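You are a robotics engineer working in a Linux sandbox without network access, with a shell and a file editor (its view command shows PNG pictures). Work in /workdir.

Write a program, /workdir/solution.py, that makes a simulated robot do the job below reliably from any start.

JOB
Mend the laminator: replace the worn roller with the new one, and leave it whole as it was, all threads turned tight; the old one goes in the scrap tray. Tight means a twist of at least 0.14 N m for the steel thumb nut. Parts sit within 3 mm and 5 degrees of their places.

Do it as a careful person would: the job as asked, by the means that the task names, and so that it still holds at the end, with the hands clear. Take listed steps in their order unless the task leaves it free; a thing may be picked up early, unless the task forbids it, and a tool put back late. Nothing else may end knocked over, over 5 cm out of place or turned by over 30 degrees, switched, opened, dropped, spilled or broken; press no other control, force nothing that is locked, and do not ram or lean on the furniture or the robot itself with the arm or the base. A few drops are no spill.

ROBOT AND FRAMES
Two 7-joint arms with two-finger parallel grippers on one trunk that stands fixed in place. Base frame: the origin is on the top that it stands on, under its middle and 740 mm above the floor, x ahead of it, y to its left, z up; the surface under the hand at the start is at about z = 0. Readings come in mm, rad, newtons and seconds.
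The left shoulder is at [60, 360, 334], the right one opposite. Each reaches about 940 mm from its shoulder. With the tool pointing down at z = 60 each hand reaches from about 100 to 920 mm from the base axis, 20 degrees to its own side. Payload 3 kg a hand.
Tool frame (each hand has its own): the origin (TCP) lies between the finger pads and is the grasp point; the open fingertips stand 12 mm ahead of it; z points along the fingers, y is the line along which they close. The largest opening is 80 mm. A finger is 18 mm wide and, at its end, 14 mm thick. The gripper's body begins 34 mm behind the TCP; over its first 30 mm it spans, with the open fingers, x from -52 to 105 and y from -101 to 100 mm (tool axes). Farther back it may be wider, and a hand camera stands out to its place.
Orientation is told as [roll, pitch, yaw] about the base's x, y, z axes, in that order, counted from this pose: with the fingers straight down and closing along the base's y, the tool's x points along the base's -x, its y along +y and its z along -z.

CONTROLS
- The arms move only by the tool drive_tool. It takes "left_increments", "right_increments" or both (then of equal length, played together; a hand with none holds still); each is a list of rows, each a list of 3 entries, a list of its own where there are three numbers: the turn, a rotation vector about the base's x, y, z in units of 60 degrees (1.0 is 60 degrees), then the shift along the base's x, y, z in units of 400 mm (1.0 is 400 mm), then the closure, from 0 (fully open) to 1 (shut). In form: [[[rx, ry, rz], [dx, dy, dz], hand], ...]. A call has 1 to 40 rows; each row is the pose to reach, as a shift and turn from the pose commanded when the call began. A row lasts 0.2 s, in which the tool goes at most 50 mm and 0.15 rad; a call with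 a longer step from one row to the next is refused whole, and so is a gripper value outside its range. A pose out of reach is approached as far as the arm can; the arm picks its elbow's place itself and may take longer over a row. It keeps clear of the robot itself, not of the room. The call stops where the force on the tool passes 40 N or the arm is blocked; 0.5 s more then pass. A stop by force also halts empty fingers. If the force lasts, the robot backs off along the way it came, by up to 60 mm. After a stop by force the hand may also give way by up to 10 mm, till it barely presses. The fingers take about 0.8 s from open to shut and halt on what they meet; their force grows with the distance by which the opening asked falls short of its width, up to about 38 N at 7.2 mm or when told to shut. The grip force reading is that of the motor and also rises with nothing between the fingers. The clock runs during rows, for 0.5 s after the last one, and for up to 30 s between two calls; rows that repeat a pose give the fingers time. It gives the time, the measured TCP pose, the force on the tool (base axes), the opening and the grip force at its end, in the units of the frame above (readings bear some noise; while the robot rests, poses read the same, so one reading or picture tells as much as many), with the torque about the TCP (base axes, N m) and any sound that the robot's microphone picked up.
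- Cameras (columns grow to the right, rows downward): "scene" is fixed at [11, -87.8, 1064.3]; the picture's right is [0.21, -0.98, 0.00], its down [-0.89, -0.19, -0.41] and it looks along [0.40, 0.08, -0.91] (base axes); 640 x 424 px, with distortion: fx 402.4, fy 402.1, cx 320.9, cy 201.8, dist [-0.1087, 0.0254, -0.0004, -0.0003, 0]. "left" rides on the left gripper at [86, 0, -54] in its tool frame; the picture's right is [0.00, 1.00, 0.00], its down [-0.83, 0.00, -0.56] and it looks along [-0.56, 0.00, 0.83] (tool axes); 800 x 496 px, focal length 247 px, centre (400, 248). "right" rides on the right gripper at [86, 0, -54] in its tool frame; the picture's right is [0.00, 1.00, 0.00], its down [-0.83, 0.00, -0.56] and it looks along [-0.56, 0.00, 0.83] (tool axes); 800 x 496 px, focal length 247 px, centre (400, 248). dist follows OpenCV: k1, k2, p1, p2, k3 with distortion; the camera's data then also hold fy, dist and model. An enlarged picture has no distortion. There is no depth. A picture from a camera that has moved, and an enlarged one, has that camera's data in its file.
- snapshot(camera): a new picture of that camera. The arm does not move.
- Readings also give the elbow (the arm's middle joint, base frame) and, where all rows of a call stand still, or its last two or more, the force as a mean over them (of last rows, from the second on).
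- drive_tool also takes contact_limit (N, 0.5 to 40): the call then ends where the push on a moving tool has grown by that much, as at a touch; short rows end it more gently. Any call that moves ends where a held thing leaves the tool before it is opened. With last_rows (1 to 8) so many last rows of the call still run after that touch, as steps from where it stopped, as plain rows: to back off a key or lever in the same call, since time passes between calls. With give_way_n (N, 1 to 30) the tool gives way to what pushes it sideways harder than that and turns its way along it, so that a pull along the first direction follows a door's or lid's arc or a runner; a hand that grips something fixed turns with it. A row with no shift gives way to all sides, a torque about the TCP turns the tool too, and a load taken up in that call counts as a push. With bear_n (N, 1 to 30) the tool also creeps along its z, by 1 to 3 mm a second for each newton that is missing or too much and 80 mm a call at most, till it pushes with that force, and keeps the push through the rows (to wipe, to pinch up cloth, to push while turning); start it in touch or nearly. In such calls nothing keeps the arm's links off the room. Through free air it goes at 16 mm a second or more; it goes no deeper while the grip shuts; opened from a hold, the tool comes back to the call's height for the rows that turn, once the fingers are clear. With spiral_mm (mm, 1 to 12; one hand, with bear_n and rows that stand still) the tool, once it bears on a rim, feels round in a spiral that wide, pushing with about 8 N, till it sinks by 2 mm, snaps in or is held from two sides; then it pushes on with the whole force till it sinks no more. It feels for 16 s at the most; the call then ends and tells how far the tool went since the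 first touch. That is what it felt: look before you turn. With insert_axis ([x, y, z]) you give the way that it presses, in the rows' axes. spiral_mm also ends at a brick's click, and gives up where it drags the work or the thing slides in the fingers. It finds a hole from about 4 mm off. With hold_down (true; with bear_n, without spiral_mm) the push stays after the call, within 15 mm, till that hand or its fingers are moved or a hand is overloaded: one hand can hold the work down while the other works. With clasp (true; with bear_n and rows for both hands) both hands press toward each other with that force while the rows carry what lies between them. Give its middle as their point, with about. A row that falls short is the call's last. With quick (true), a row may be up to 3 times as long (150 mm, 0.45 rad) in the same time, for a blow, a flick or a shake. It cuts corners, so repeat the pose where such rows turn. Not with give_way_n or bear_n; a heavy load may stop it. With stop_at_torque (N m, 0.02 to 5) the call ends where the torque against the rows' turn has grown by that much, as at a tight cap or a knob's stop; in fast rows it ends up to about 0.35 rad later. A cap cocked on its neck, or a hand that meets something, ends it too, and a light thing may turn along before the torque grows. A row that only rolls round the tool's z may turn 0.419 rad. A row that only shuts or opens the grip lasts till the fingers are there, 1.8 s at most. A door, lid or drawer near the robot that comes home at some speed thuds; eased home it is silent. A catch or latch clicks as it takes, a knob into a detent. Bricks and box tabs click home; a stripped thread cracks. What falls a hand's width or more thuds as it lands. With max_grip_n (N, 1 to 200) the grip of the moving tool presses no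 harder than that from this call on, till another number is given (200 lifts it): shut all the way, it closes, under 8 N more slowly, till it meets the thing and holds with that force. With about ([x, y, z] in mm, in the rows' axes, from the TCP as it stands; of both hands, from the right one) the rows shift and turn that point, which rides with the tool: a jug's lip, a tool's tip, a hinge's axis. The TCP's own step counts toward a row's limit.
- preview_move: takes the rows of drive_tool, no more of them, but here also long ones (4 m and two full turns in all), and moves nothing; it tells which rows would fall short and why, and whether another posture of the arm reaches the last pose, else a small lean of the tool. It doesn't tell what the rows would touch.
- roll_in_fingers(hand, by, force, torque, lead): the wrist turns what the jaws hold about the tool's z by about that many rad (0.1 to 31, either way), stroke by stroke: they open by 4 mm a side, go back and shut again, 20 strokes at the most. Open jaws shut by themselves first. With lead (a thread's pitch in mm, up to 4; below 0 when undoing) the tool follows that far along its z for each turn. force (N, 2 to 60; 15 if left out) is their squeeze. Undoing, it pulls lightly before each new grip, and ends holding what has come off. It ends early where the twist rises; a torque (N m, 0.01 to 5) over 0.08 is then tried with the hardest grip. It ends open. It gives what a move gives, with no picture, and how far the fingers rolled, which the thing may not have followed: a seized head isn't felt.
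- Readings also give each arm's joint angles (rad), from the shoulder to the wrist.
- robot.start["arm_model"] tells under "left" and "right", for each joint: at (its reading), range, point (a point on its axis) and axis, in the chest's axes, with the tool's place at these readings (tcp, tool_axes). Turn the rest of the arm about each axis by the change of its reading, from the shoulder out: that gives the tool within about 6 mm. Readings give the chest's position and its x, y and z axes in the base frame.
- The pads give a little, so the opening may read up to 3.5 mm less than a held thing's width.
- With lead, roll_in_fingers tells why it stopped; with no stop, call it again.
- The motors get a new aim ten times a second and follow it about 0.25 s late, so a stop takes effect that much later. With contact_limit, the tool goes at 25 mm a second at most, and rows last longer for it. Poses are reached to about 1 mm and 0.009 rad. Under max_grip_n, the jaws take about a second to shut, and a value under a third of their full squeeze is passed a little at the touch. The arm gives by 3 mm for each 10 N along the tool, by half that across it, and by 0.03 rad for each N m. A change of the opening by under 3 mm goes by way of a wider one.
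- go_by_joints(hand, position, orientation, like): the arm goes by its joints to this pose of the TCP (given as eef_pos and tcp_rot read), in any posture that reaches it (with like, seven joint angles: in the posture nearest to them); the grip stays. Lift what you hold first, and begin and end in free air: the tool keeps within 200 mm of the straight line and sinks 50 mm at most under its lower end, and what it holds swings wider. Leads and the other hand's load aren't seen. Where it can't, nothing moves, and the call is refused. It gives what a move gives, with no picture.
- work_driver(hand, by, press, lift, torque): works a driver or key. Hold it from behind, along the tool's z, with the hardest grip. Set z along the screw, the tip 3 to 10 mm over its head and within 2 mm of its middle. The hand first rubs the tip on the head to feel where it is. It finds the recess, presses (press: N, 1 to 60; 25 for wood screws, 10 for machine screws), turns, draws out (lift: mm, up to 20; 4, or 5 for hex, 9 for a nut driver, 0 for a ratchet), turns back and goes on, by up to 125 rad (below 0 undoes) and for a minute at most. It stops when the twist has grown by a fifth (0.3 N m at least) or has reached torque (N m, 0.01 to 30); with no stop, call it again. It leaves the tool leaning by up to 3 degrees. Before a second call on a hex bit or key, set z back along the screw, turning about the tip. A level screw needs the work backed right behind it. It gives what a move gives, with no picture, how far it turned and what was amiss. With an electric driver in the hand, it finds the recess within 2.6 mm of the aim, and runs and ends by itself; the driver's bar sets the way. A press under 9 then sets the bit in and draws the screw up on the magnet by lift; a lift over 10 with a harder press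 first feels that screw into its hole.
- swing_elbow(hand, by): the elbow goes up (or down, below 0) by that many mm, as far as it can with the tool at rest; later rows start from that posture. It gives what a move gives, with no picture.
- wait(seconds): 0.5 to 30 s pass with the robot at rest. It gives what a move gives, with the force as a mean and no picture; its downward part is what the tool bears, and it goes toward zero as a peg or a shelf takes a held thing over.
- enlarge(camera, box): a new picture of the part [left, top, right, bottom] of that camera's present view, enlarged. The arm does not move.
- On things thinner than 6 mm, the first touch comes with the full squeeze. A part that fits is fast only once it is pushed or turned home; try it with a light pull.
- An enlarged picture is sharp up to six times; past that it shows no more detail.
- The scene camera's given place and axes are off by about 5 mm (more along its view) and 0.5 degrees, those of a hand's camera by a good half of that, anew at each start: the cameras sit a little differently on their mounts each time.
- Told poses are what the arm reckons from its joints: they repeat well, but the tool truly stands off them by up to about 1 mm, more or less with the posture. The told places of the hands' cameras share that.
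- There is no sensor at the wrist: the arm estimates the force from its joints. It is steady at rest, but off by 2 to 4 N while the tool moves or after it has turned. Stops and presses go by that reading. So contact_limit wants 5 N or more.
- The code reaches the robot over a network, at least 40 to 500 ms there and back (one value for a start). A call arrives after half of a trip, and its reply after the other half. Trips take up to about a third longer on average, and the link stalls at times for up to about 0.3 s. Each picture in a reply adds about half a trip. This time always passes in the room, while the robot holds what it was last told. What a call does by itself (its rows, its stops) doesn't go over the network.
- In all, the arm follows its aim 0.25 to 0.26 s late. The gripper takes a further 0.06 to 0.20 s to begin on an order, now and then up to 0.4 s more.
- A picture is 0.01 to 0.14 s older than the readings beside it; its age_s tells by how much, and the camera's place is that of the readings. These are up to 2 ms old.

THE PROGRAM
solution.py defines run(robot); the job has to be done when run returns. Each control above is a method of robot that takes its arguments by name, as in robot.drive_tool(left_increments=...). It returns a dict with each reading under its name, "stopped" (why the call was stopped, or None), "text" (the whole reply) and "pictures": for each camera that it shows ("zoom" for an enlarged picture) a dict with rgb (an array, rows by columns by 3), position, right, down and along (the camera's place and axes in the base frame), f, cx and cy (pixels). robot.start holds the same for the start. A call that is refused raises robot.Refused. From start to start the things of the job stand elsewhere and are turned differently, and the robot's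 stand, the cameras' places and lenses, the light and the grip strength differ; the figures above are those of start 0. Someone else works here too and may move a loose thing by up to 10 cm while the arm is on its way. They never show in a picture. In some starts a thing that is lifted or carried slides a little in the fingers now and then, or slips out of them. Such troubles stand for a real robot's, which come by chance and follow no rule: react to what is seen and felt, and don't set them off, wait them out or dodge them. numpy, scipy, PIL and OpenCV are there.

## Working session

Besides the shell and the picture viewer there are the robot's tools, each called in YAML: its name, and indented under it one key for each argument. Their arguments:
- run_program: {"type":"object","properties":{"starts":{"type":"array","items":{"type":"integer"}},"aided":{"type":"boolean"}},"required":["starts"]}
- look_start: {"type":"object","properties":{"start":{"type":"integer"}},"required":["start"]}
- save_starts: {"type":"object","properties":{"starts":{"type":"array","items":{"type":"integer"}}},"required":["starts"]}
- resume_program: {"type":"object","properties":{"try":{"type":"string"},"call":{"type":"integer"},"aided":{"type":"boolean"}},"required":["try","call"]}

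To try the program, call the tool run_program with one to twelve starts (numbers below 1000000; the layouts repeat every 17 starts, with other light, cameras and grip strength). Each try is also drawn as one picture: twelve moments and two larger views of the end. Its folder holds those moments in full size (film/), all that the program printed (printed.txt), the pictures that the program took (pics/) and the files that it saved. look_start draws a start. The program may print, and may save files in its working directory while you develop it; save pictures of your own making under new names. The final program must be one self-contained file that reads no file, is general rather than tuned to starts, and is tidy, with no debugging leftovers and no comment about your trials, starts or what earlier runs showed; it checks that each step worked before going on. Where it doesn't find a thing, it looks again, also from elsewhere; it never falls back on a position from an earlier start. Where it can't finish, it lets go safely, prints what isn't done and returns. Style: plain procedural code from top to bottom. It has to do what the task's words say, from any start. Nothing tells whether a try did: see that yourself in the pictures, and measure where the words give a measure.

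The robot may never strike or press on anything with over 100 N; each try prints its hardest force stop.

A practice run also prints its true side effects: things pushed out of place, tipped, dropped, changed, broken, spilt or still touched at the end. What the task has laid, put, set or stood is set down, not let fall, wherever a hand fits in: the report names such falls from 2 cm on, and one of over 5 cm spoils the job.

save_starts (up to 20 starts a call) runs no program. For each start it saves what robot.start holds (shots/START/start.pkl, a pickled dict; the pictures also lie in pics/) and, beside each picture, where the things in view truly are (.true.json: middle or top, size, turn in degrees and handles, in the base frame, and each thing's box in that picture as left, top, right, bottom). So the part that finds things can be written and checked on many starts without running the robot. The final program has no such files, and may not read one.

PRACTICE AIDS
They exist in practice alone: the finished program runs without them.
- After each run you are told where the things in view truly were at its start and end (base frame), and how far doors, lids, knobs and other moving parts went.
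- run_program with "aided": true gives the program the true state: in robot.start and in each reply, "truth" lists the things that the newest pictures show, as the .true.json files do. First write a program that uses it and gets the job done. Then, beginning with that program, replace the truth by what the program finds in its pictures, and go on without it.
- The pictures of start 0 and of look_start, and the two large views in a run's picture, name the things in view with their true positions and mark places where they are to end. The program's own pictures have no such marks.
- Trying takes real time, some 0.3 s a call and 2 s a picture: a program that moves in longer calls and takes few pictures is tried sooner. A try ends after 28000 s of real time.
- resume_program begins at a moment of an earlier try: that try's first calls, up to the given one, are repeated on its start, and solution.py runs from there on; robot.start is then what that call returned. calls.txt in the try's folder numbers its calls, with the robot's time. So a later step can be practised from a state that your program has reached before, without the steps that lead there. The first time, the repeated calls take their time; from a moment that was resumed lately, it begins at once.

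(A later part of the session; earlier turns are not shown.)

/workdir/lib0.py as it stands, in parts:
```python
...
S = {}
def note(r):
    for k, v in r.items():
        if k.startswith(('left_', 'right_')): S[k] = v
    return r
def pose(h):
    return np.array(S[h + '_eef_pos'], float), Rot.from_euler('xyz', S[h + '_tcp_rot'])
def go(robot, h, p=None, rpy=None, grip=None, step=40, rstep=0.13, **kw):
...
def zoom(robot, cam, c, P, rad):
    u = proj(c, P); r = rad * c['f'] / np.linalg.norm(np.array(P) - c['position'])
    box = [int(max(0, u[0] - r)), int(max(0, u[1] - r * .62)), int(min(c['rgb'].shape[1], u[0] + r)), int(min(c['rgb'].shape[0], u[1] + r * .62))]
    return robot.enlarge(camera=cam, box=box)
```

View /workdir/runs/002_start0/film.png

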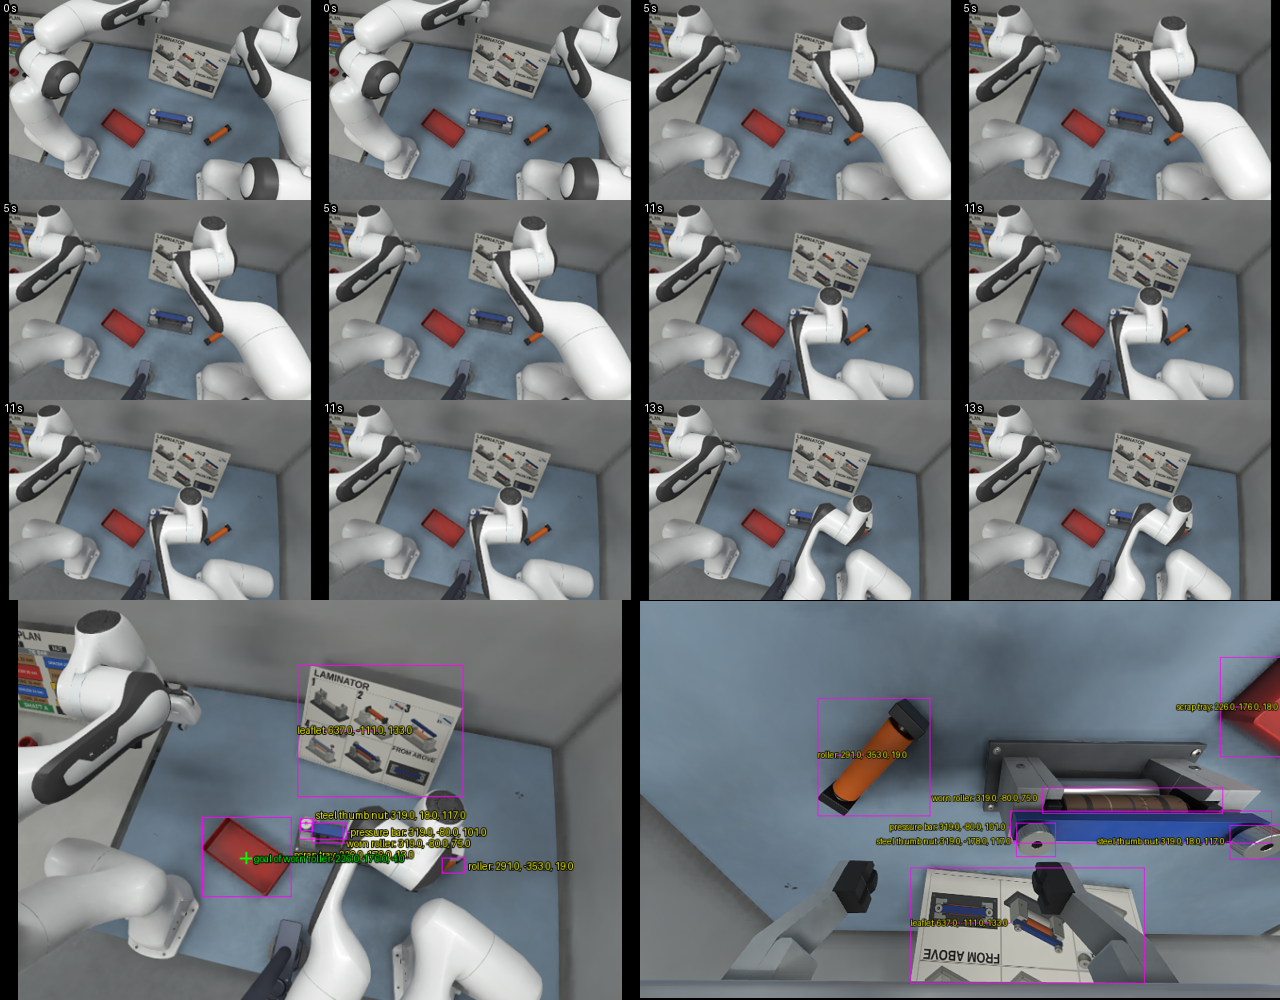

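```bash
cd /workdir; cat > mont.py <<'EOF'
import sys,cv2,numpy as np,glob
# usage: mont.py out cols scale rot files...
out,cols,scale,rot=sys.argv[1],int(sys.argv[2]),float(sys.argv[3]),int(sys.argv[4])
ims=[]
for f in sys.argv[5:]:
    im=cv2.imread(f)
    if rot: im=im[::-1,::-1].copy()
    im=cv2.resize(im,None,fx=scale,fy=scale,interpolation=cv2.INTER_AREA if scale<1 else cv2.INTER_CUBIC)
    cv2.putText(im,'/'.join(f.split('/')[-3:])[-32:],(4,14),0,0.45,(0,255,255),1)
    ims.append(im)
H=max(i.shape[0] for i in ims);W=max(i.shape[1] for i in ims)
rows=(len(ims)+cols-1)//cols
M=np.zeros((rows*H,cols*W,3),np.uint8)
for k,i in enumerate(ims): M[k//cols*H:k//cols*H+i.shape[0],k%cols*W:k%cols*W+i.shape[1]]=i
cv2.imwrite(out,M)
EOF
P=runs/002_start0/pics; python3 mont.py v/a.png 2 1 1 $P/007_zoom.png $P/010_zoom.png $P/011_zoom.png $P/014_zoom.png $P/015_zoom.png $P/020_zoom.png
```

```text
(no output)
```

View /workdir/v/a.png

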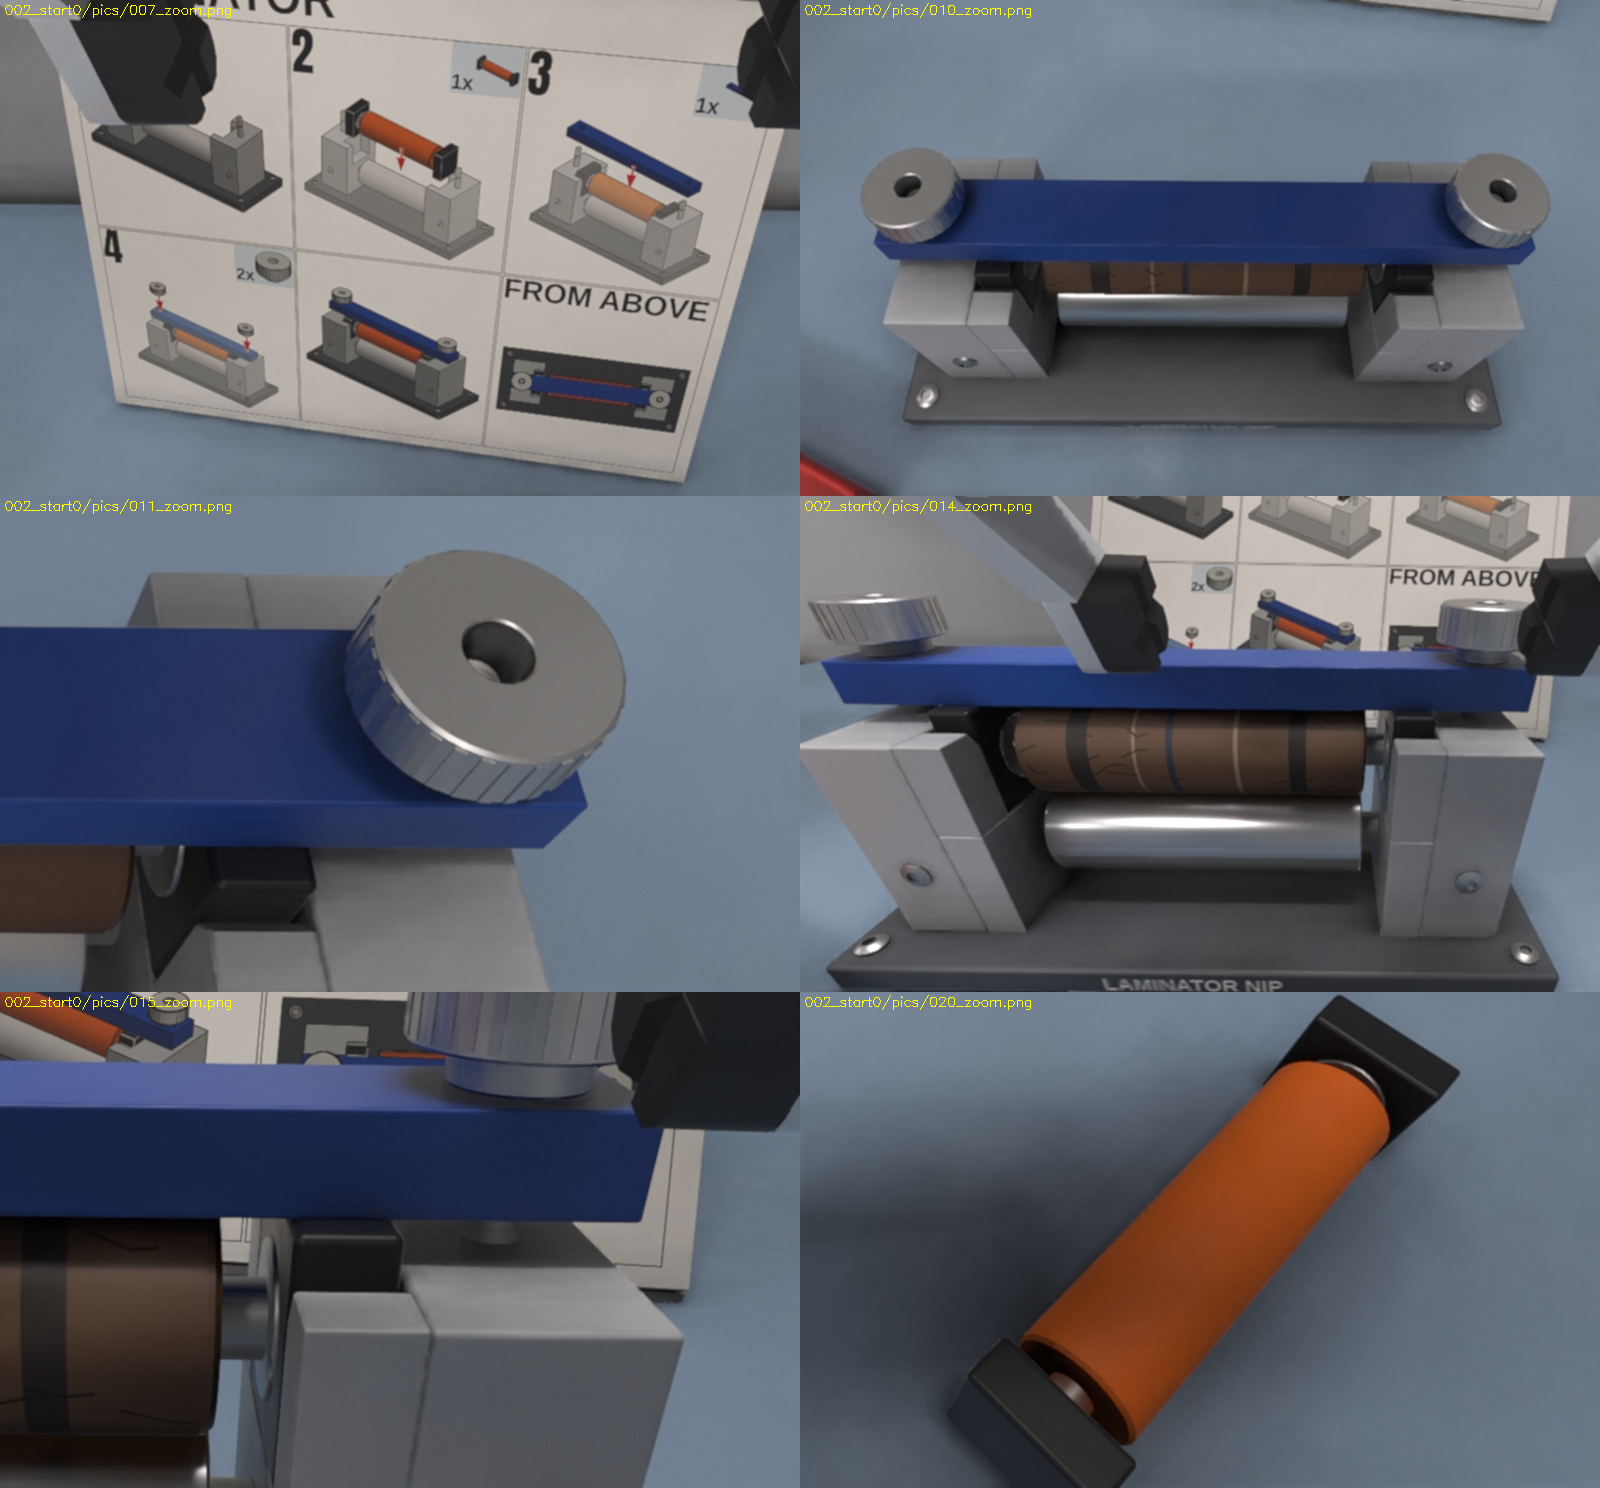

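```bash
cd /workdir; cat lib0.py > solution.py; cat >> solution.py <<'EOF'
def short(r):
    return '\n'.join(l for l in r['text'].split('\n') if not l.startswith(('left_', 'chest')))
def run(robot):
    note(robot.start)
    r = go(robot, 'left', [400, 400, 380], [0,0,0])
    r = go(robot, 'right', [319, 18, 300], [0,0,0])
    r = go(robot, 'right', [319, 18, 170], [0,0,0], grip=0.4)
    c = robot.snapshot(camera='right')['pictures']['right']
    zoom(robot, 'right', c, [319,18,120], 45)
    r = go(robot, 'right', [319, 18, 123], [0,0,0], contact_limit=8)
    r = go(robot, 'right', [319, 18, 123], [0,0,0])
    c = robot.snapshot(camera='right')['pictures']['right']
    zoom(robot, 'right', c, [319,18,120], 45)
    r = note(robot.drive_tool(right_increments=[[[0,0,0],[0,0,0],1.0]], max_grip_n=30)); print(short(r))
    zoom(robot, 'right', c, [319,18,120], 45)
    r = note(robot.roll_in_fingers(hand='right', by=-6.28, force=30, lead=-1.25)); print(short(r)); print({k:v for k,v in r.items() if not k.startswith(('left_','right_')) and k not in ('text',)})
    c = robot.snapshot(camera='right')['pictures']['right']
    zoom(robot, 'right', c, [319,18,120], 45)
    print(robot.snapshot(camera='scene')['truth'])
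    r = note(robot.roll_in_fingers(hand='right', by=-31, force=20, lead=-1.25)); print(short(r))
    c = robot.snapshot(camera='right')['pictures']['right']
    zoom(robot, 'right', c, [319,18,120], 45)
    print(robot.snapshot(camera='scene')['truth'])
EOF
```

```text
(no output)
```

run_program:
  starts: [0]
  aided: true

```text
start 0: the program ran to its end; ended at 112 s after 19 calls; force stops 0; side effects: none; picture: runs/003_start0/film.png
truly, at the start (base frame, mm): roller middle [291.0, -353.0, 19.0], turned -47.0 degrees; pressure bar middle [319.0, -80.0, 101.0], turned -90.0 degrees; steel thumb nut middle [319.0, 18.0, 117.0], turned -90.0 degrees; steel thumb nut middle [319.0, -178.0, 117.0], turned -90.0 degrees; worn roller middle [319.0, -80.0, 75.0], turned -90.0 degrees; scrap top [226.0, 176.0, 4.0], turned -113.0 degrees; leaflet middle [637.0, -111.0, 133.0], turned -98.0 degrees
truly, at the end (base frame, mm): roller middle [291.0, -353.0, 19.0], turned -47.0 degrees; pressure bar middle [319.0, -80.0, 101.0], turned -90.0 degrees; steel thumb nut middle [319.0, 18.0, 121.0], turned 5.0 degrees; steel thumb nut middle [319.0, -178.0, 117.0], turned -90.0 degrees; worn roller middle [319.0, -80.0, 75.0], turned -90.0 degrees; scrap top [226.0, 176.0, 4.0], turned -113.0 degrees; scrap tray middle [226.0, 176.0, 18.0], turned -113.0 degrees; leaflet middle [637.0, -111.0, 133.0], turned -98.0 degrees
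7.0, -111.0, 133.0], 'size': [420.0, 193.0, 265.0], 'yaw': -98.0, 'tilt': 0, 'foot_top_z': [0.0, 265.0]}], 'pictures': {}}
[{'name': 'roller', 'centre': [291.0, -353.0, 19.0], 'size': [164.0, 38.0, 38.0], 'yaw': -47.0, 'tilt': 0, 'foot_top_z': [0.0, 38.0]}, {'name': 'pressure bar', 'centre': [319.0, -80.0, 101.0], 'size': [226.0, 26.0, 14.0], 'yaw': -90.0, 'tilt': 0, 'foot_top_z': [94.0, 108.0]}, {'name': 'steel thumb nut', 'centre': [319.0, 18.0, 118.0], 'size': [30.0, 30.0, 17.0], 'yaw': -105.0, 'tilt': 0, 'foot_top_z': [110.0, 127.0]}, {'name': 'worn roller', 'centre': [319.0, -80.0, 75.0], 'size': [164.0, 38.0, 38.0], 'yaw': -90.0, 'tilt': 0, 'foot_top_z': [56.0, 94.0]}, {'name': 'scrap', 'top': [226.0, 176.0, 4.0], 'size': [224.0, 114.0], 'yaw': -113.0}, {'name': 'scrap tray', 'centre': [226.0, 176.0, 18.0], 'size': [230.0, 120.0, 35.0], 'yaw': -113.0, 'tilt': 0, 'foot_top_z': [0.0, 35.0]}, {'name': 'leaflet', 'centre': [637.0, -111.0, 133.0], 'size': [420.0, 193.0, 265.0], 'yaw': -98.0, 'tilt': 0, 'foot_top_z': [0.0, 265.0]}]
clock: 111.3
right_eef_pos: [319.1, 17.7, 127.6]
right_tcp_rot: [0.007, -0.007, -1.217]
right_ft_force: [0.6, -0.5, 3.0]
right_mean force: [0.57, -0.53, 2.94]
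right_wrist_torque: [0.12, 0.16, -0.14]
right_width: 44.9
right_finger_force: 0.0
right_joint angles: [-0.436, 0.609, 1.323, 2.47, -0.956, 0.759, -3.433]
right_elbow: [273.0, -371.1, 582.1]
fingers rolled: -14.486
strokes: 6
[{'name': 'roller', 'centre': [291.0, -353.0, 19.0], 'size': [164.0, 38.0, 38.0], 'yaw': -47.0, 'tilt': 0, 'foot_top_z': [0.0, 38.0]}, {'name': 'pressure bar', 'centre': [319.0, -80.0, 101.0], 'size': [226.0, 26.0, 14.0], 'yaw': -90.0, 'tilt': 0, 'foot_top_z': [94.0, 108.0]}, {'name': 'steel thumb nut', 'centre': [319.0, 18.0, 121.0], 'size': [30.0, 30.0, 17.0], 'yaw': 5.0, 'tilt': 0, 'foot_top_z': [112.0, 129.0]}, {'name': 'steel thumb nut', 'centre': [319.0, -178.0, 117.0], 'size': [30.0, 30.0, 17.0], 'yaw': -90.0, 'tilt': 0, 'foot_top_z': [108.0, 125.0]}, {'name': 'worn roller', 'centre': [319.0, -80.0, 75.0], 'size': [164.0, 38.0, 38.0], 'yaw': -90.0, 'tilt': 0, 'foot_top_z': [56.0, 94.0]}, {'name': 'scrap', 'top': [226.0, 176.0, 4.0], 'size': [224.0, 114.0], 'yaw': -113.0}, {'name': 'scrap tray', 'centre': [226.0, 176.0, 18.0], 'size': [230.0, 120.0, 35.0], 'yaw': -113.0, 'tilt': 0, 'foot_top_z': [0.0, 35.0]}, {'name': 'leaflet', 'centre': [637.0, -111.0, 133.0], 'size': [420.0, 193.0, 265.0], 'yaw': -98.0, 'tilt': 0, 'foot_top_z': [0.0, 265.0]}]
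```

```bash
cd /workdir; R=runs/003_start0; cut -c1-260 $R/printed.txt; cat $R/calls.txt | tr '\n' ';'; python3 mont.py v/a.png 3 0.75 1 $R/pics/*zoom.png $(ls $R/pics/*right.png | tail -1)
```

```text
go left [400. 400. 380.] -> [399.9, 400.0, 379.4] [-0.004, -0.002, 0.0] F [-1.5, 0.4, 1.4] w 79.9 0.1 None t 2.6
go right [319.  18. 300.] -> [318.4, 17.9, 299.7] [0.0, 0.0, -0.002] F [-2.7, 0.1, -1.2] w 79.9 0.0 None t 5.8
go right [319.  18. 170.] -> [318.9, 18.4, 170.5] [0.0, 0.0, -0.002] F [-1.3, -1.0, -1.4] w 48.0 0.0 None t 7.2
go right [319.  18. 123.] -> [320.0, 17.9, 122.3] [0.0, 0.0, 0.007] F [1.3, 1.4, 0.1] w 48.0 0.0 None t 10.1
go right [319.  18. 123.] -> [318.7, 17.7, 123.7] [0.0, 0.0, -0.002] F [1.7, 2.7, -0.7] w 48.0 0.1 None t 10.9
clock: 12.7
right_eef_pos: [318.7, 17.9, 123.6]
right_tcp_rot: [0.0, 0.0, -0.002]
right_ft_force: [1.6, 2.6, -0.3]
right_mean force: [1.7, 3.01, -0.52]
right_wrist_torque: [-0.11, 0.11, -0.04]
right_width: 29.3
right_finger_force: 30.3
right_joint angles: [0.295, 0.169, 0.644, 2.538, -0.222, 0.478, 1.131]
right_elbow: [159.1, -277.9, 634.2]
right joints allow a turn about the tool's z of: [1.047, -5.411]
clock: 45.9
right_eef_pos: [319.2, 18.0, 125.1]
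right_tcp_rot: [0.004, 0.0, 3.131]
right_ft_force: [-1.1, 0.1, 6.0]
right_mean force: [-1.26, -0.05, 6.16]
right_wrist_torque: [-0.03, 0.08, -0.13]
right_width: 45.6
right_finger_force: 0.0
right_joint angles: [-0.199, 0.318, 1.1, 2.512, -0.56, 0.557, -1.761]
right_elbow: [205.7, -314.9, 623.0]
fingers rolled: -6.283
strokes: 4
{'stopped': None, 'clock': 45.9, 'chest position': [-0.1, -0.1, 333.9], 'chest axes': [[1.0, 0.0, 0.0], [0.0, 1.0, 0.0], [0.0, 0.0, 1.0]], 'fingers rolled': -6.283, 'strokes': 4, 'truth': [{'name': 'roller', 'centre': [291.0, -353.0, 19.0], 'size': [164.0, 38.
[{'name': 'roller', 'centre': [291.0, -353.0, 19.0], 'size': [164.0, 38.0, 38.0], 'yaw': -47.0, 'tilt': 0, 'foot_top_z': [0.0, 38.0]}, {'name': 'pressure bar', 'centre': [319.0, -80.0, 101.0], 'size': [226.0, 26.0, 14.0], 'yaw': -90.0, 'tilt': 0, 'foot_top_z':
clock: 111.3
right_eef_pos: [319.1, 17.7, 127.6]
right_tcp_rot: [0.007, -0.007, -1.217]
right_ft_force: [0.6, -0.5, 3.0]
right_mean force: [0.57, -0.53, 2.94]
right_wrist_torque: [0.12, 0.16, -0.14]
right_width: 44.9
right_finger_force: 0.0
right_joint angles: [-0.436, 0.609, 1.323, 2.47, -0.956, 0.759, -3.433]
right_elbow: [273.0, -371.1, 582.1]
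fingers rolled: -14.486
strokes: 6
[{'name': 'roller', 'centre': [291.0, -353.0, 19.0], 'size': [164.0, 38.0, 38.0], 'yaw': -47.0, 'tilt': 0, 'foot_top_z': [0.0, 38.0]}, {'name': 'pressure bar', 'centre': [319.0, -80.0, 101.0], 'size': [226.0, 26.0, 14.0], 'yaw': -90.0, 'tilt': 0, 'foot_top_z':
1 2.6 s drive_tool;2 5.8 s drive_tool;3 7.2 s drive_tool;4 7.3 s snapshot;5 7.5 s enlarge;6 10.1 s drive_tool;7 10.9 s drive_tool;8 11.0 s snapshot;9 11.2 s enlarge;10 12.7 s drive_tool;11 12.8 s enlarge;12 45.9 s roll_in_fingers;13 46.0 s snapshot;14 46.2 s enlarge;15 46.4 s snapshot;16 111.3 s roll_in_fingers;17 111.5 s snapshot;18 111.6 s enlarge;19 111.8 s snapshot;
```

View /workdir/v/a.png

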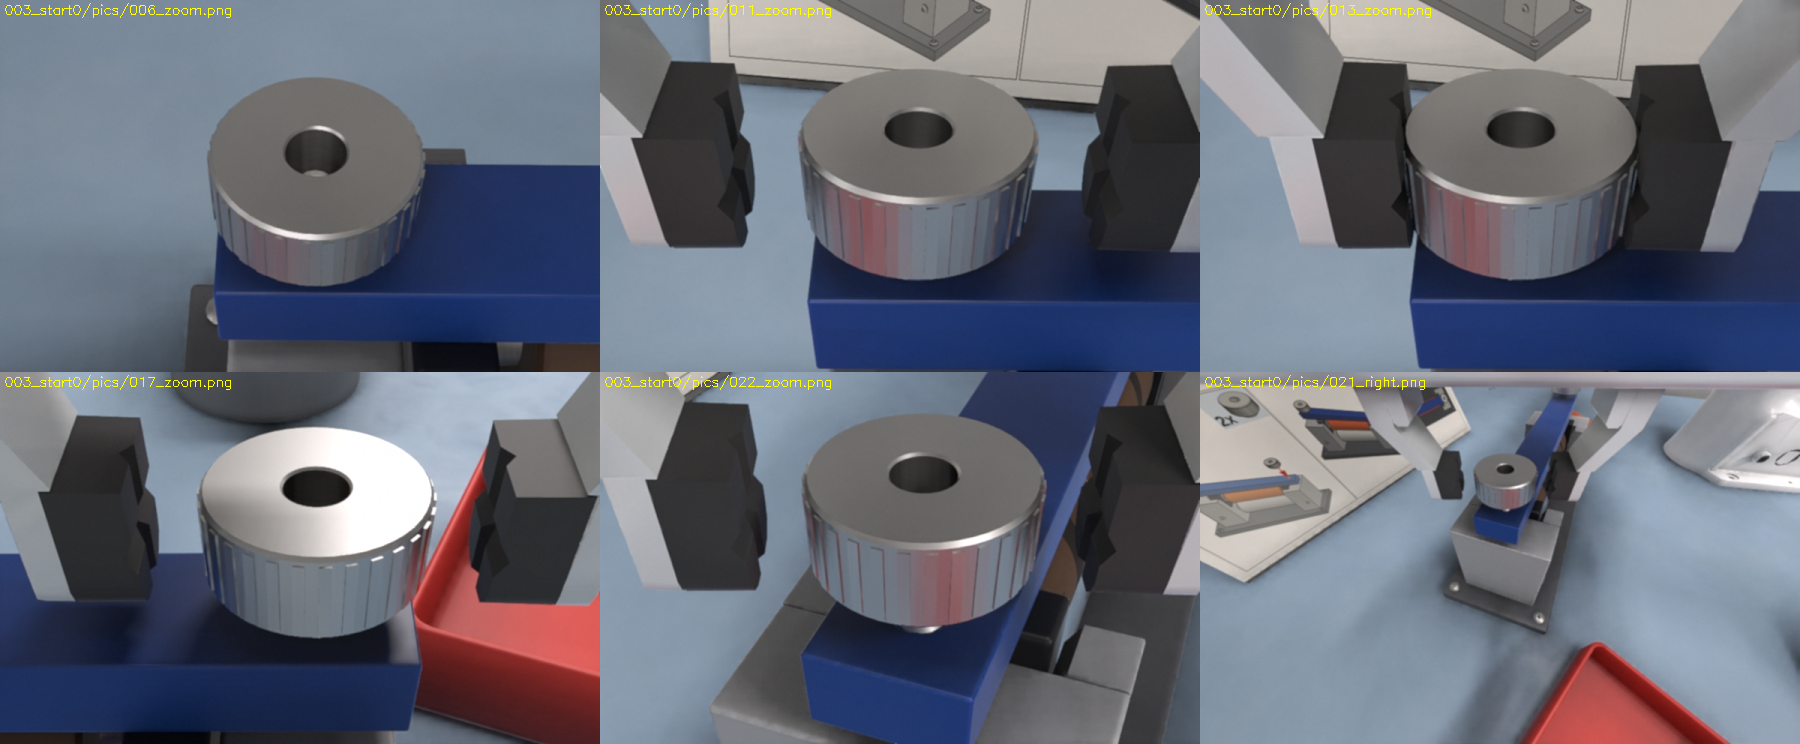

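```bash
cd /workdir; cat >> lib0.py <<'EOF'
def short(r, skip='left_'):
    return '; '.join(l for l in r['text'].split('\n') if not l.startswith((skip, 'chest')))
def tr(robot, names=('nut',)):
    for t in robot.snapshot(camera='scene')['truth']:
        if any(n in t['name'] for n in names): print('   T', t['name'], t.get('centre'), t['yaw'], t.get('tilt'), t.get('foot_top_z'))
EOF
cat lib0.py > solution.py; cat >> solution.py <<'EOF'
def run(robot):
    r = note(robot.wait(seconds=0.5)); print(r['text'])
    r = note(robot.roll_in_fingers(hand='right', by=-31, force=20, lead=-1.25)); print(short(r))
    tr(robot)
    c = robot.snapshot(camera='right')['pictures']['right']
    zoom(robot, 'right', c, [319,18,120], 45)
    if S['right_width'] > 35:
        r = note(robot.roll_in_fingers(hand='right', by=-31, force=20, lead=-1.25)); print(short(r))
        tr(robot)
        c = robot.snapshot(camera='right')['pictures']['right']
        zoom(robot, 'right', c, [319,18,120], 45)
    rows = [[[0,0,0],[-0.05,-0.9,-0.1],1.0]]
    r = robot.preview_move(right_increments=rows); print(r)
EOF
```

```text
(no output)
```

resume_program:
  try: "003_start0"
  call: 19
  aided: true

```text
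start 0: the program ran to its end; ended at 220 s after 10 calls; force stops 0; side effects: np nut0 is still touched; picture: runs/004_start0/film.png
truly, at the start (base frame, mm): roller middle [291.0, -353.0, 19.0], turned -47.0 degrees; pressure bar middle [319.0, -80.0, 101.0], turned -90.0 degrees; steel thumb nut middle [319.0, 18.0, 117.0], turned -90.0 degrees; steel thumb nut middle [319.0, -178.0, 117.0], turned -90.0 degrees; worn roller middle [319.0, -80.0, 75.0], turned -90.0 degrees; scrap top [226.0, 176.0, 4.0], turned -113.0 degrees; leaflet middle [637.0, -111.0, 133.0], turned -98.0 degrees
truly, at the end (base frame, mm): roller middle [291.0, -353.0, 19.0], turned -47.0 degrees; pressure bar middle [319.0, -80.0, 101.0], turned -90.0 degrees; steel thumb nut middle [319.0, 18.0, 129.0], turned -174.0 degrees; steel thumb nut middle [319.0, -178.0, 117.0], turned -90.0 degrees; worn roller middle [319.0, -80.0, 75.0], turned -90.0 degrees; scrap top [226.0, 176.0, 4.0], turned -113.0 degrees; scrap tray middle [226.0, 176.0, 18.0], turned -113.0 degrees; leaflet middle [637.0, -111.0, 133.0], turned -98.0 degrees
582.0]
chest position: [-0.1, -0.1, 333.9]
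chest axes: [[1.0, 0.0, 0.0], [0.0, 1.0, 0.0], [0.0, 0.0, 1.0]]
clock: 187.8; right_eef_pos: [318.9, 17.9, 132.9]; right_tcp_rot: [0.01, -0.007, -1.208]; right_ft_force: [-2.3, -1.7, 3.4]; right_mean force: [-2.12, -1.81, 3.56]; right_wrist_torque: [0.45, -0.27, -0.23]; right_width: 44.6; right_finger_force: 0.1; right_joint angles: [-0.435, 0.552, 1.326, 2.478, -0.894, 0.728, -3.478]; right_elbow: [259.0, -364.2, 593.1]; fingers rolled: -15.708; strokes: 6
clock: 219.6; right_eef_pos: [319.0, 17.4, 138.7]; right_tcp_rot: [0.01, -0.008, -1.206]; right_ft_force: [0.1, 0.9, 3.7]; right_wrist_torque: [0.0, -0.01, -0.31]; right_width: 28.8; right_finger_force: 19.2; right_joint angles: [-0.454, 0.529, 1.353, 2.484, -0.86, 0.728, -3.499]; right_elbow: [253.0, -365.1, 598.0]; fingers rolled: -6.283; strokes: 3; stopped: it has come off its thread and is still held
   T steel thumb nut [319.0, 18.0, 130.0] -174.0 1 [121.0, 138.0]
   T steel thumb nut [319.0, -178.0, 117.0] -90.0 0 [108.0, 125.0]
{'stopped': None, 'text': "right hand would fall short: row 1 (row 1: the arm would meet the robot's body; short by 204.0 mm and 0.0 rad; another posture of the arm reaches the last pose)", 'right hand would fall short': "row 1 (row 1: the arm would meet the robot's body; short by 204.0 mm and 0.0 rad; another posture of the arm reaches the last pose)", 'truth': [{'name': 'roller', 'centre': [291.0, -353.0, 19.0], 'size': [164.0, 38.0, 38.0], 'yaw': -47.0, 'tilt': 0, 'foot_top_z': [0.0, 38.0]}, {'name': 'pressure bar', 'centre': [319.0, -80.0, 101.0], 'size': [226.0, 26.0, 14.0], 'yaw': -90.0, 'tilt': 0, 'foot_top_z': [94.0, 108.0]}, {'name': 'steel thumb nut', 'centre': [319.0, 18.0, 129.0], 'size': [30.0, 30.0, 17.0], 'yaw': -174.0, 'tilt': 1, 'foot_top_z': [120.0, 138.0]}, {'name': 'steel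 thumb nut', 'centre': [319.0, -178.0, 117.0], 'size': [30.0, 30.0, 17.0], 'yaw': -90.0, 'tilt': 0, 'foot_top_z': [108.0, 125.0]}, {'name': 'worn roller', 'centre': [319.0, -80.0, 75.0], 'size': [164.0, 38.0, 38.0], 'yaw': -90.0, 'tilt': 0, 'foot_top_z': [56.0, 94.0]}, {'name': 'scrap', 'top': [226.0, 176.0, 4.0], 'size': [224.0, 114.0], 'yaw': -113.0}, {'name': 'scrap tray', 'centre': [226.0, 176.0, 18.0], 'size': [230.0, 120.0, 35.0], 'yaw': -113.0, 'tilt': 0, 'foot_top_z': [0.0, 35.0]}, {'name': 'leaflet', 'centre': [637.0, -111.0, 133.0], 'size': [420.0, 193.0, 265.0], 'yaw': -98.0, 'tilt': 0, 'foot_top_z': [0.0, 265.0]}], 'pictures': {}}
```

```bash
cd /workdir; cat runs/004_start0/calls.txt | tr '\n' ';'; cat > kin.py <<'EOF'
import numpy as np
from scipy.spatial.transform import Rotation as Rot
from scipy.optimize import least_squares
DOWN = np.diag([-1.0, 1.0, -1.0])
def rodr(a, t):
    K = np.array([[0,-a[2],a[1]],[a[2],0,-a[0]],[-a[1],a[0],0]])
    return np.eye(3) + np.sin(t)*K + (1-np.cos(t))*K@K
def fk(m, q, chest=np.array([0,0,334.])):
    R = np.eye(3); t = chest.copy(); pts=[]; axes=[]
    for a,p,d in zip(np.array(m['axis']), np.array(m['point']), np.array(q)-m['at']):
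        a=a/np.linalg.norm(a)
        pts.append(R@p+t); axes.append(R@a)
        Q = rodr(a,d); t = t + R@(p-Q@p); R = R@Q
    return R@m['tcp']+t, R@np.array(m['tool_axes']).T, np.array(pts), np.array(axes)
EOF
python3 -c "
from kin import *
import pickle
np.set_printoptions(suppress=True,precision=3)
d=pickle.load(open('shots/0/start.pkl','rb'))
m=d['arm_model']['right']
for q in [[-0.454, 0.529, 1.353, 2.484, -0.86, 0.728, -3.499],[0.295, 0.169, 0.644, 2.538, -0.222, 0.478, 1.131],[0,0,0,np.pi/2,0,np.pi/2,0]]:
    p,R,pts,ax=fk(m,q); print(p,Rot.from_matrix(R@DOWN).as_euler('xyz')); 
print(pts,ax)
p,R,pts,ax=fk(d['arm_model']['left'],[0,0,0,np.pi/2,0,np.pi/2,0]);print(p,R,pts,ax)
for s in range(17):
    d=pickle.load(open(f'shots/{s}/start.pkl','rb')); print(s,d['left_joint angles'],d['right_joint angles'], d['arm_model']['left']['point'][0], d['arm_model']['right']['point'][0])
"
```

```text
1 2.6 s drive_tool;2 5.8 s drive_tool;3 7.2 s drive_tool;4 7.3 s snapshot;5 7.5 s enlarge;6 10.1 s drive_tool;7 10.9 s drive_tool;8 11.0 s snapshot;9 11.2 s enlarge;10 12.7 s drive_tool;11 12.8 s enlarge;12 45.9 s roll_in_fingers;13 46.0 s snapshot;14 46.2 s enlarge;15 46.4 s snapshot;16 111.3 s roll_in_fingers;17 111.5 s snapshot;18 111.6 s enlarge;19 111.8 s snapshot;20 113.0 s wait;21 187.8 s roll_in_fingers;22 188.0 s snapshot;23 188.1 s snapshot;24 188.3 s enlarge;25 219.6 s roll_in_fingers;26 219.7 s snapshot;27 219.9 s snapshot;28 220.1 s enlarge;29 220.2 s preview_move;[318.49   17.574 138.893] [ 0.011 -0.009 -1.207]
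[318.747  18.033 123.609] [ 0.    -0.    -0.001]
[ 614.524 -359.962  525.599] [ 0. -0.  0.]
[[  60.    -360.     334.   ]
 [  60.    -360.     334.   ]
 [  60.004 -359.953  650.062]
 [ 142.527 -360.012  649.982]
 [ 526.446 -359.994  732.514]
 [ 526.446 -359.994  732.514]
 [ 614.542 -359.982  625.599]] [[ 0.  0.  1.]
 [-0.  1.  0.]
 [-0. -0.  1.]
 [-0.  1. -0.]
 [ 1.  0.  0.]
 [-0.  1. -0.]
 [ 0.  0. -1.]]
[614.522 360.013 525.504] [[-1.  0. -0.]
 [ 0.  1.  0.]
 [ 0.  0. -1.]] [[ 60.    360.    334.   ]
 [ 60.    360.    334.   ]
 [ 59.98  360.001 650.048]
 [142.471 360.035 650.003]
 [526.443 360.001 732.543]
 [526.443 360.001 732.543]
 [614.533 359.977 625.504]] [[ 0.  0. -1.]
 [-0.  1.  0.]
 [ 0. -0. -1.]
 [ 0.  1.  0.]
 [-1.  0. -0.]
 [-0.  1. -0.]
 [ 0. -0.  1.]]
0 [0.276, 0.332, 0.131, 1.433, -0.042, 1.381, 0.407] [-0.016, -0.333, -0.003, 2.224, 0.0, 1.25, -0.017] [60.0, 360.0, 0.0] [60.0, -360.0, 0.0]
1 [0.033, -0.625, -0.028, 2.489, -0.016, 1.278, 0.014] [0.454, 0.091, 0.086, 1.967, -0.009, 1.086, 0.543] [60.0, 360.0, 0.0] [60.0, -360.0, 0.0]
2 [0.12, -0.288, 0.122, 2.265, 0.038, 1.162, 0.223] [0.138, -0.019, 0.079, 2.065, 0.002, 1.094, 0.218] [60.0, 360.0, 0.0] [60.0, -360.0, 0.0]
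3 [0.637, 0.29, 0.051, 1.696, -0.014, 1.155, 0.693] [-0.323, -0.553, -0.017, 2.522, -0.009, 1.175, -0.333] [60.0, 360.0, 0.0] [60.0, -360.0, 0.0]
4 [0.625, 0.339, 0.103, 1.646, -0.037, 1.161, 0.737] [-0.415, -0.625, 0.019, 2.733, 0.014, 1.031, -0.407] [60.0, 360.0, 0.0] [60.0, -360.0, 0.0]
5 [0.565, -0.079, 0.082, 2.032, 0.007, 1.189, 0.646] [0.016, -0.972, -0.161, 2.8, -0.138, 1.314, -0.04] [60.0, 360.0, 0.0] [60.0, -360.0, 0.0]
6 [0.042, -0.264, 0.077, 2.166, 0.021, 1.241, 0.106] [0.087, 0.105, 0.07, 1.887, -0.009, 1.15, 0.159] [60.0, 360.0, 0.0] [60.0, -360.0, 0.0]
7 [0.171, -0.021, 0.089, 1.93, 0.002, 1.23, 0.258] [0.124, -0.342, 0.108, 2.3, 0.042, 1.182, 0.213] [60.0, 360.0, 0.0] [60.0, -360.0, 0.0]
8 [-0.103, -0.115, -0.003, 2.232, 0.002, 1.026, -0.105] [0.513, -0.148, 0.082, 2.131, 0.014, 1.155, 0.59] [60.0, 360.0, 0.0] [60.0, -360.0, 0.0]
9 [0.572, 0.372, 0.098, 1.567, -0.038, 1.204, 0.677] [-0.367, -0.463, 0.007, 2.505, 0.002, 1.101, -0.361] [60.0, 360.0, 0.0] [60.0, -360.0, 0.0]
10 [0.454, 0.103, 0.098, 1.936, -0.01, 1.103, 0.557] [-0.01, -0.529, -0.026, 2.508, -0.014, 1.162, -0.026] [60.0, 360.0, 0.0] [60.0, -360.0, 0.0]
11 [0.417, -0.047, 0.113, 2.082, 0.005, 1.107, 0.527] [-0.063, -0.264, -0.021, 2.183, -0.005, 1.222, -0.08] [60.0, 360.0, 0.0] [60.0, -360.0, 0.0]
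12 [0.555, 0.396, 0.089, 1.491, -0.037, 1.257, 0.646] [-0.243, -0.538, -0.01, 2.531, -0.005, 1.15, -0.248] [60.0, 360.0, 0.0] [60.0, -360.0, 0.0]
13 [0.576, 0.065, 0.051, 1.909, -0.003, 1.168, 0.628] [-0.34, -0.363, 0.007, 2.536, 0.003, 0.969, -0.333] [60.0, 360.0, 0.0] [60.0, -360.0, 0.0]
14 [0.595, 0.539, 0.082, 1.372, -0.045, 1.232, 0.681] [-0.148, -0.476, -0.019, 2.372, -0.01, 1.246, -0.162] [60.0, 360.0, 0.0] [60.0, -360.0, 0.0]
15 [0.229, 0.22, 0.066, 1.587, -0.016, 1.337, 0.297] [0.073, -0.271, 0.079, 2.386, 0.024, 1.025, 0.138] [60.0, 360.0, 0.0] [60.0, -360.0, 0.0]
16 [0.648, 0.168, 0.099, 1.686, -0.017, 1.29, 0.75] [-0.237, -0.538, 0.003, 2.59, 0.002, 1.089, -0.232] [60.0, 360.0, 0.0] [60.0, -360.0, 0.0]
```

```bash
cd /workdir; cat >> kin.py <<'EOF'
def ik(m, p, R, seed=None):
    lo, hi = np.array(m['range']).T
    sh = np.array(m['point'][0]); sg = m['axis'][0][2]
    az = np.arctan2(p[1]-sh[1], p[0]-sh[0])
    best=None
    for j3 in (0, .9, -.9):
      for j7 in (-2.5,0.5):
        pref = np.array([sg*az, 0, 0, 2.1, 0, 1.0, -0.8])
        q0 = pref.copy(); q0[2]=j3; q0[0]-=j3*.5; q0[6]=j7
        def res(q):
            t,Q,pts,ax = fk(m,q)
            lim = np.maximum(0, 0.3-np.minimum(q-lo,hi-q))
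            return np.r_[t-p, 300*Rot.from_matrix(Q@R.T).as_rotvec(), 0.3*q[2], 3*lim]
        s = least_squares(res, np.clip(q0,lo+.01,hi-.01), bounds=(lo,hi), max_nfev=60)
        if best is None or s.cost<best.cost: best=s
    return best.x, best.cost
EOF
cat >> lib0.py <<'EOF'
def jgo(robot, h, p, rpy):
    R = Rot.from_euler('xyz', rpy, degrees=True)
    q, c = ik(M[h], np.array(p, float), R.as_matrix() @ DOWN)
    r = note(robot.go_by_joints(hand=h, position=list(map(float, p)), orientation=R.as_euler('xyz').tolist(), like=q.tolist()))
    print('jgo', h, p, rpy, q, round(c, 2), '->', S[h + '_eef_pos'], S[h + '_tcp_rot'], S[h + '_joint angles'], r['stopped'], 't', r['clock'])
    return r
def grip(robot, h, g, **kw):
    S[h + 'g'] = g
    r = note(robot.drive_tool(**{h + '_increments': [[[0,0,0],[0,0,0],g]]}, **kw))
    print('grip', h, g, S[h + '_width'], S[h + '_finger_force'], S[h + '_ft_force'], r['stopped'], 't', r['clock'])
    return r
def shot(robot, h, *z):
    c = robot.snapshot(camera=h)['pictures'][h]
    for P, rad in z: zoom(robot, h, c, P, rad)
EOF
python3 -c "
import pickle
print('M =', repr(pickle.load(open('shots/0/start.pkl','rb'))['arm_model']))" > m0.py
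cat kin.py m0.py lib0.py > solution.py; cat >> solution.py <<'EOF'
def run(robot):
    r = note(robot.wait(seconds=0.5)); S['rightg'] = 1.0
    go(robot, 'right', [319, 18, 200], step=20)
    jgo(robot, 'right', [400, -300, 200], [0,0,0])
    shot(robot, 'right', ([400,-300,195], 40))
    go(robot, 'right', [400, -300, 25], [0,0,0])
    r = go(robot, 'right', [400, -300, 10], [0,0,0], contact_limit=6); print(short(r))
    grip(robot, 'right', 0.4)
    go(robot, 'right', [400, -300, 70], [0,0,0])
    shot(robot, 'right', ([400,-300,10], 40))
    tr(robot)
    go(robot, 'right', [400, -300, 250], [0,0,0])
    jgo(robot, 'right', [330, -500, 330], [0,0,0])
    jgo(robot, 'left', [319, -178, 200], [0,0,-30])
    go(robot, 'left', [319, -178, 170], [0,0,-30], grip=0.4)
    go(robot, 'left', [319, -178, 123], [0,0,-30], step=15)
    for i in range(5):
        r = note(robot.roll_in_fingers(hand='left', by=-31, force=20, lead=-1.25)); print(short(r, 'right_'))
        if r['stopped']: break
    S['leftg'] = 1.0
    go(robot, 'left', [319, -178, 200], step=20)
    jgo(robot, 'left', [200, -130, 200], [0,0,-90])
    go(robot, 'left', [200, -130, 25], [0,0,-90])
    r = go(robot, 'left', [200, -130, 10], [0,0,-90], contact_limit=6); print(short(r))
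    grip(robot, 'left', 0.4)
    go(robot, 'left', [200, -130, 220], [0,0,-90])
    tr(robot)
    jgo(robot, 'left', [319, -80, 200], [0,0,-90])
    shot(robot, 'left', ([319,18,108], 35), ([319,-178,108], 35))
    go(robot, 'left', [319, -80, 108.5], [0,0,-90], step=15)
    grip(robot, 'left', 1.0, max_grip_n=200)
    shot(robot, 'left')
    go(robot, 'left', [319, -80, 140], [0,0,-90], step=8)
    shot(robot, 'left', ([319,-178,120], 35))
    r = robot.wait(seconds=1); print(short(r, 'right_'))
    tr(robot, ['bar'])
EOF
```

```text
(no output)
```

resume_program:
  try: "004_start0"
  call: 29
  aided: true

```text
start 0: the program crashed; ended at 224 s after 3 calls; force stops 0; side effects: np nut0 is still touched; picture: runs/005_start0/film.png
truly, at the start (base frame, mm): roller middle [291.0, -353.0, 19.0], turned -47.0 degrees; pressure bar middle [319.0, -80.0, 101.0], turned -90.0 degrees; steel thumb nut middle [319.0, 18.0, 117.0], turned -90.0 degrees; steel thumb nut middle [319.0, -178.0, 117.0], turned -90.0 degrees; worn roller middle [319.0, -80.0, 75.0], turned -90.0 degrees; scrap top [226.0, 176.0, 4.0], turned -113.0 degrees; leaflet middle [637.0, -111.0, 133.0], turned -98.0 degrees
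truly, at the end (base frame, mm): roller middle [291.0, -353.0, 19.0], turned -47.0 degrees; pressure bar middle [319.0, -80.0, 101.0], turned -90.0 degrees; steel thumb nut middle [319.0, 18.0, 191.0], turned -174.0 degrees; steel thumb nut middle [319.0, -178.0, 117.0], turned -90.0 degrees; worn roller middle [319.0, -80.0, 75.0], turned -90.0 degrees; scrap top [226.0, 176.0, 4.0], turned -113.0 degrees; scrap tray middle [226.0, 176.0, 18.0], turned -113.0 degrees; leaflet middle [637.0, -111.0, 133.0], turned -98.0 degrees
go right [319.  18. 200.] -> [319.1, 17.8, 200.6] [0.01, -0.009, -1.206] F [0.6, -0.9, 1.0] w 28.6 29.9 None t 222.8
Traceback (most recent call last):
  File "solution.py", line 85, in run
    jgo(robot, 'right', [400, -300, 200], [0,0,0])
    ~~~^^^^^^^^^^^^^^^^^^^^^^^^^^^^^^^^^^^^^^^^^^^
  File "solution.py", line 71, in jgo
    r = note(robot.go_by_joints(hand=h, position=list(map(float, p)), orientation=R.as_euler('xyz').tolist(), like=q.tolist()))
             ~~~~~~~~~~~~~~~~~~^^^^^^^^^^^^^^^^^^^^^^^^^^^^^^^^^^^^^^^^^^^^^^^^^^^^^^^^^^^^^^^^^^^^^^^^^^^^^^^^^^^^^^^^^^^^^^^
Refused: it found no way there; nothing moved
```

```bash
cd /workdir; python3 -c "
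from kin import *
from m0 import M
import time
np.set_printoptions(suppress=True,precision=2)
m=M['right']
t=time.time();q1,c=ik(m,np.array([400,-300,200.]),DOWN);print(q1,c,time.time()-t)
q0=np.array([-0.454, 0.3, 1.353, 2.484, -0.86, 0.728, -3.499])
for s in np.linspace(0,1,11):
    p,R,pts,ax=fk(m,q0+s*(q1-q0)); print(p,R[:,2],pts[3])
"
```

```text
[-0.81 -0.74  1.1   2.81  0.84  0.93 -0.43] 0.07688439252816902 0.8306448459625244
[356.73  -1.08 159.14] [ 0.22 -0.1  -0.97] [ 194.64 -336.    630.58]
[368.35 -42.1  153.61] [ 0.16 -0.2  -0.97] [ 169.35 -327.45  640.01]
[376.84 -82.09 151.21] [ 0.1  -0.27 -0.96] [ 144.15 -316.74  646.58]
[ 382.42 -120.07  151.49] [ 0.03 -0.31 -0.95] [ 119.41 -303.99  650.22]
[ 385.61 -155.25  153.96] [-0.04 -0.32 -0.94] [  95.47 -289.37  650.89]
[ 387.18 -187.13  158.15] [-0.1  -0.31 -0.95] [  72.68 -273.09  648.56]
[ 388.   -215.49  163.73] [-0.14 -0.27 -0.95] [  51.35 -255.37  643.26]
[ 389.01 -240.48  170.54] [-0.15 -0.21 -0.97] [  31.75 -236.5   635.02]
[ 391.   -262.46  178.63] [-0.13 -0.14 -0.98] [  14.14 -216.77  623.91]
[ 394.57 -282.07  188.3 ] [-0.08 -0.07 -0.99] [  -1.28 -196.54  610.02]
[ 400. -300.  200.] [-0.  0. -1.] [ -14.33 -176.13  593.48]
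```

```bash
cd /workdir; python3 -c "
import json
L=[]
for s in range(17):
    T={}
    for c in ['scene','left','right']:
        for t in json.load(open(f'shots/{s}/pics/000_{c}.true.json'))['things']:
            T[t['name']]=t
    L.append({k:(v.get('centre',v.get('top')),v['yaw']) for k,v in T.items() if k in ('roller','scrap','pressure bar','leaflet')})
print('LAY =',L)" > lay.py
cat kin.py m0.py lib0.py lay.py > solution.py; cat >> solution.py <<'EOF'
def prev(robot, h, *targets):
    p0, R0 = pose(h); rows=[]; yaw0 = S[h+'_tcp_rot'][2]
    for p, yaw in targets:
        rows.append([[0,0,(np.radians(yaw)-yaw0)/(np.pi/3)], ((np.array(p)-p0)/400).tolist(), 0.0])
    return robot.preview_move(**{h+'_increments': rows})['text']
def run(robot):
    note(robot.start)
    go(robot, 'left', [450, 420, 380], [0,0,0])
    go(robot, 'right', [450, -360, 250], [0,0,0])
    for s, L in enumerate(LAY):
        p, yaw = L['roller']
        for y in ((yaw + 90) % 180 - 90, (yaw + 90) % 180 + 90, (yaw + 90) % 180 - 270):
            if -200 < y < 260:
                print(s, p, round(np.hypot(p[0]-60,p[1]+360)), y, prev(robot, 'right', ([450,-360,250], y), ([p[0],p[1],200], y), (p, y)))
EOF
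```

```text
(no output)
```

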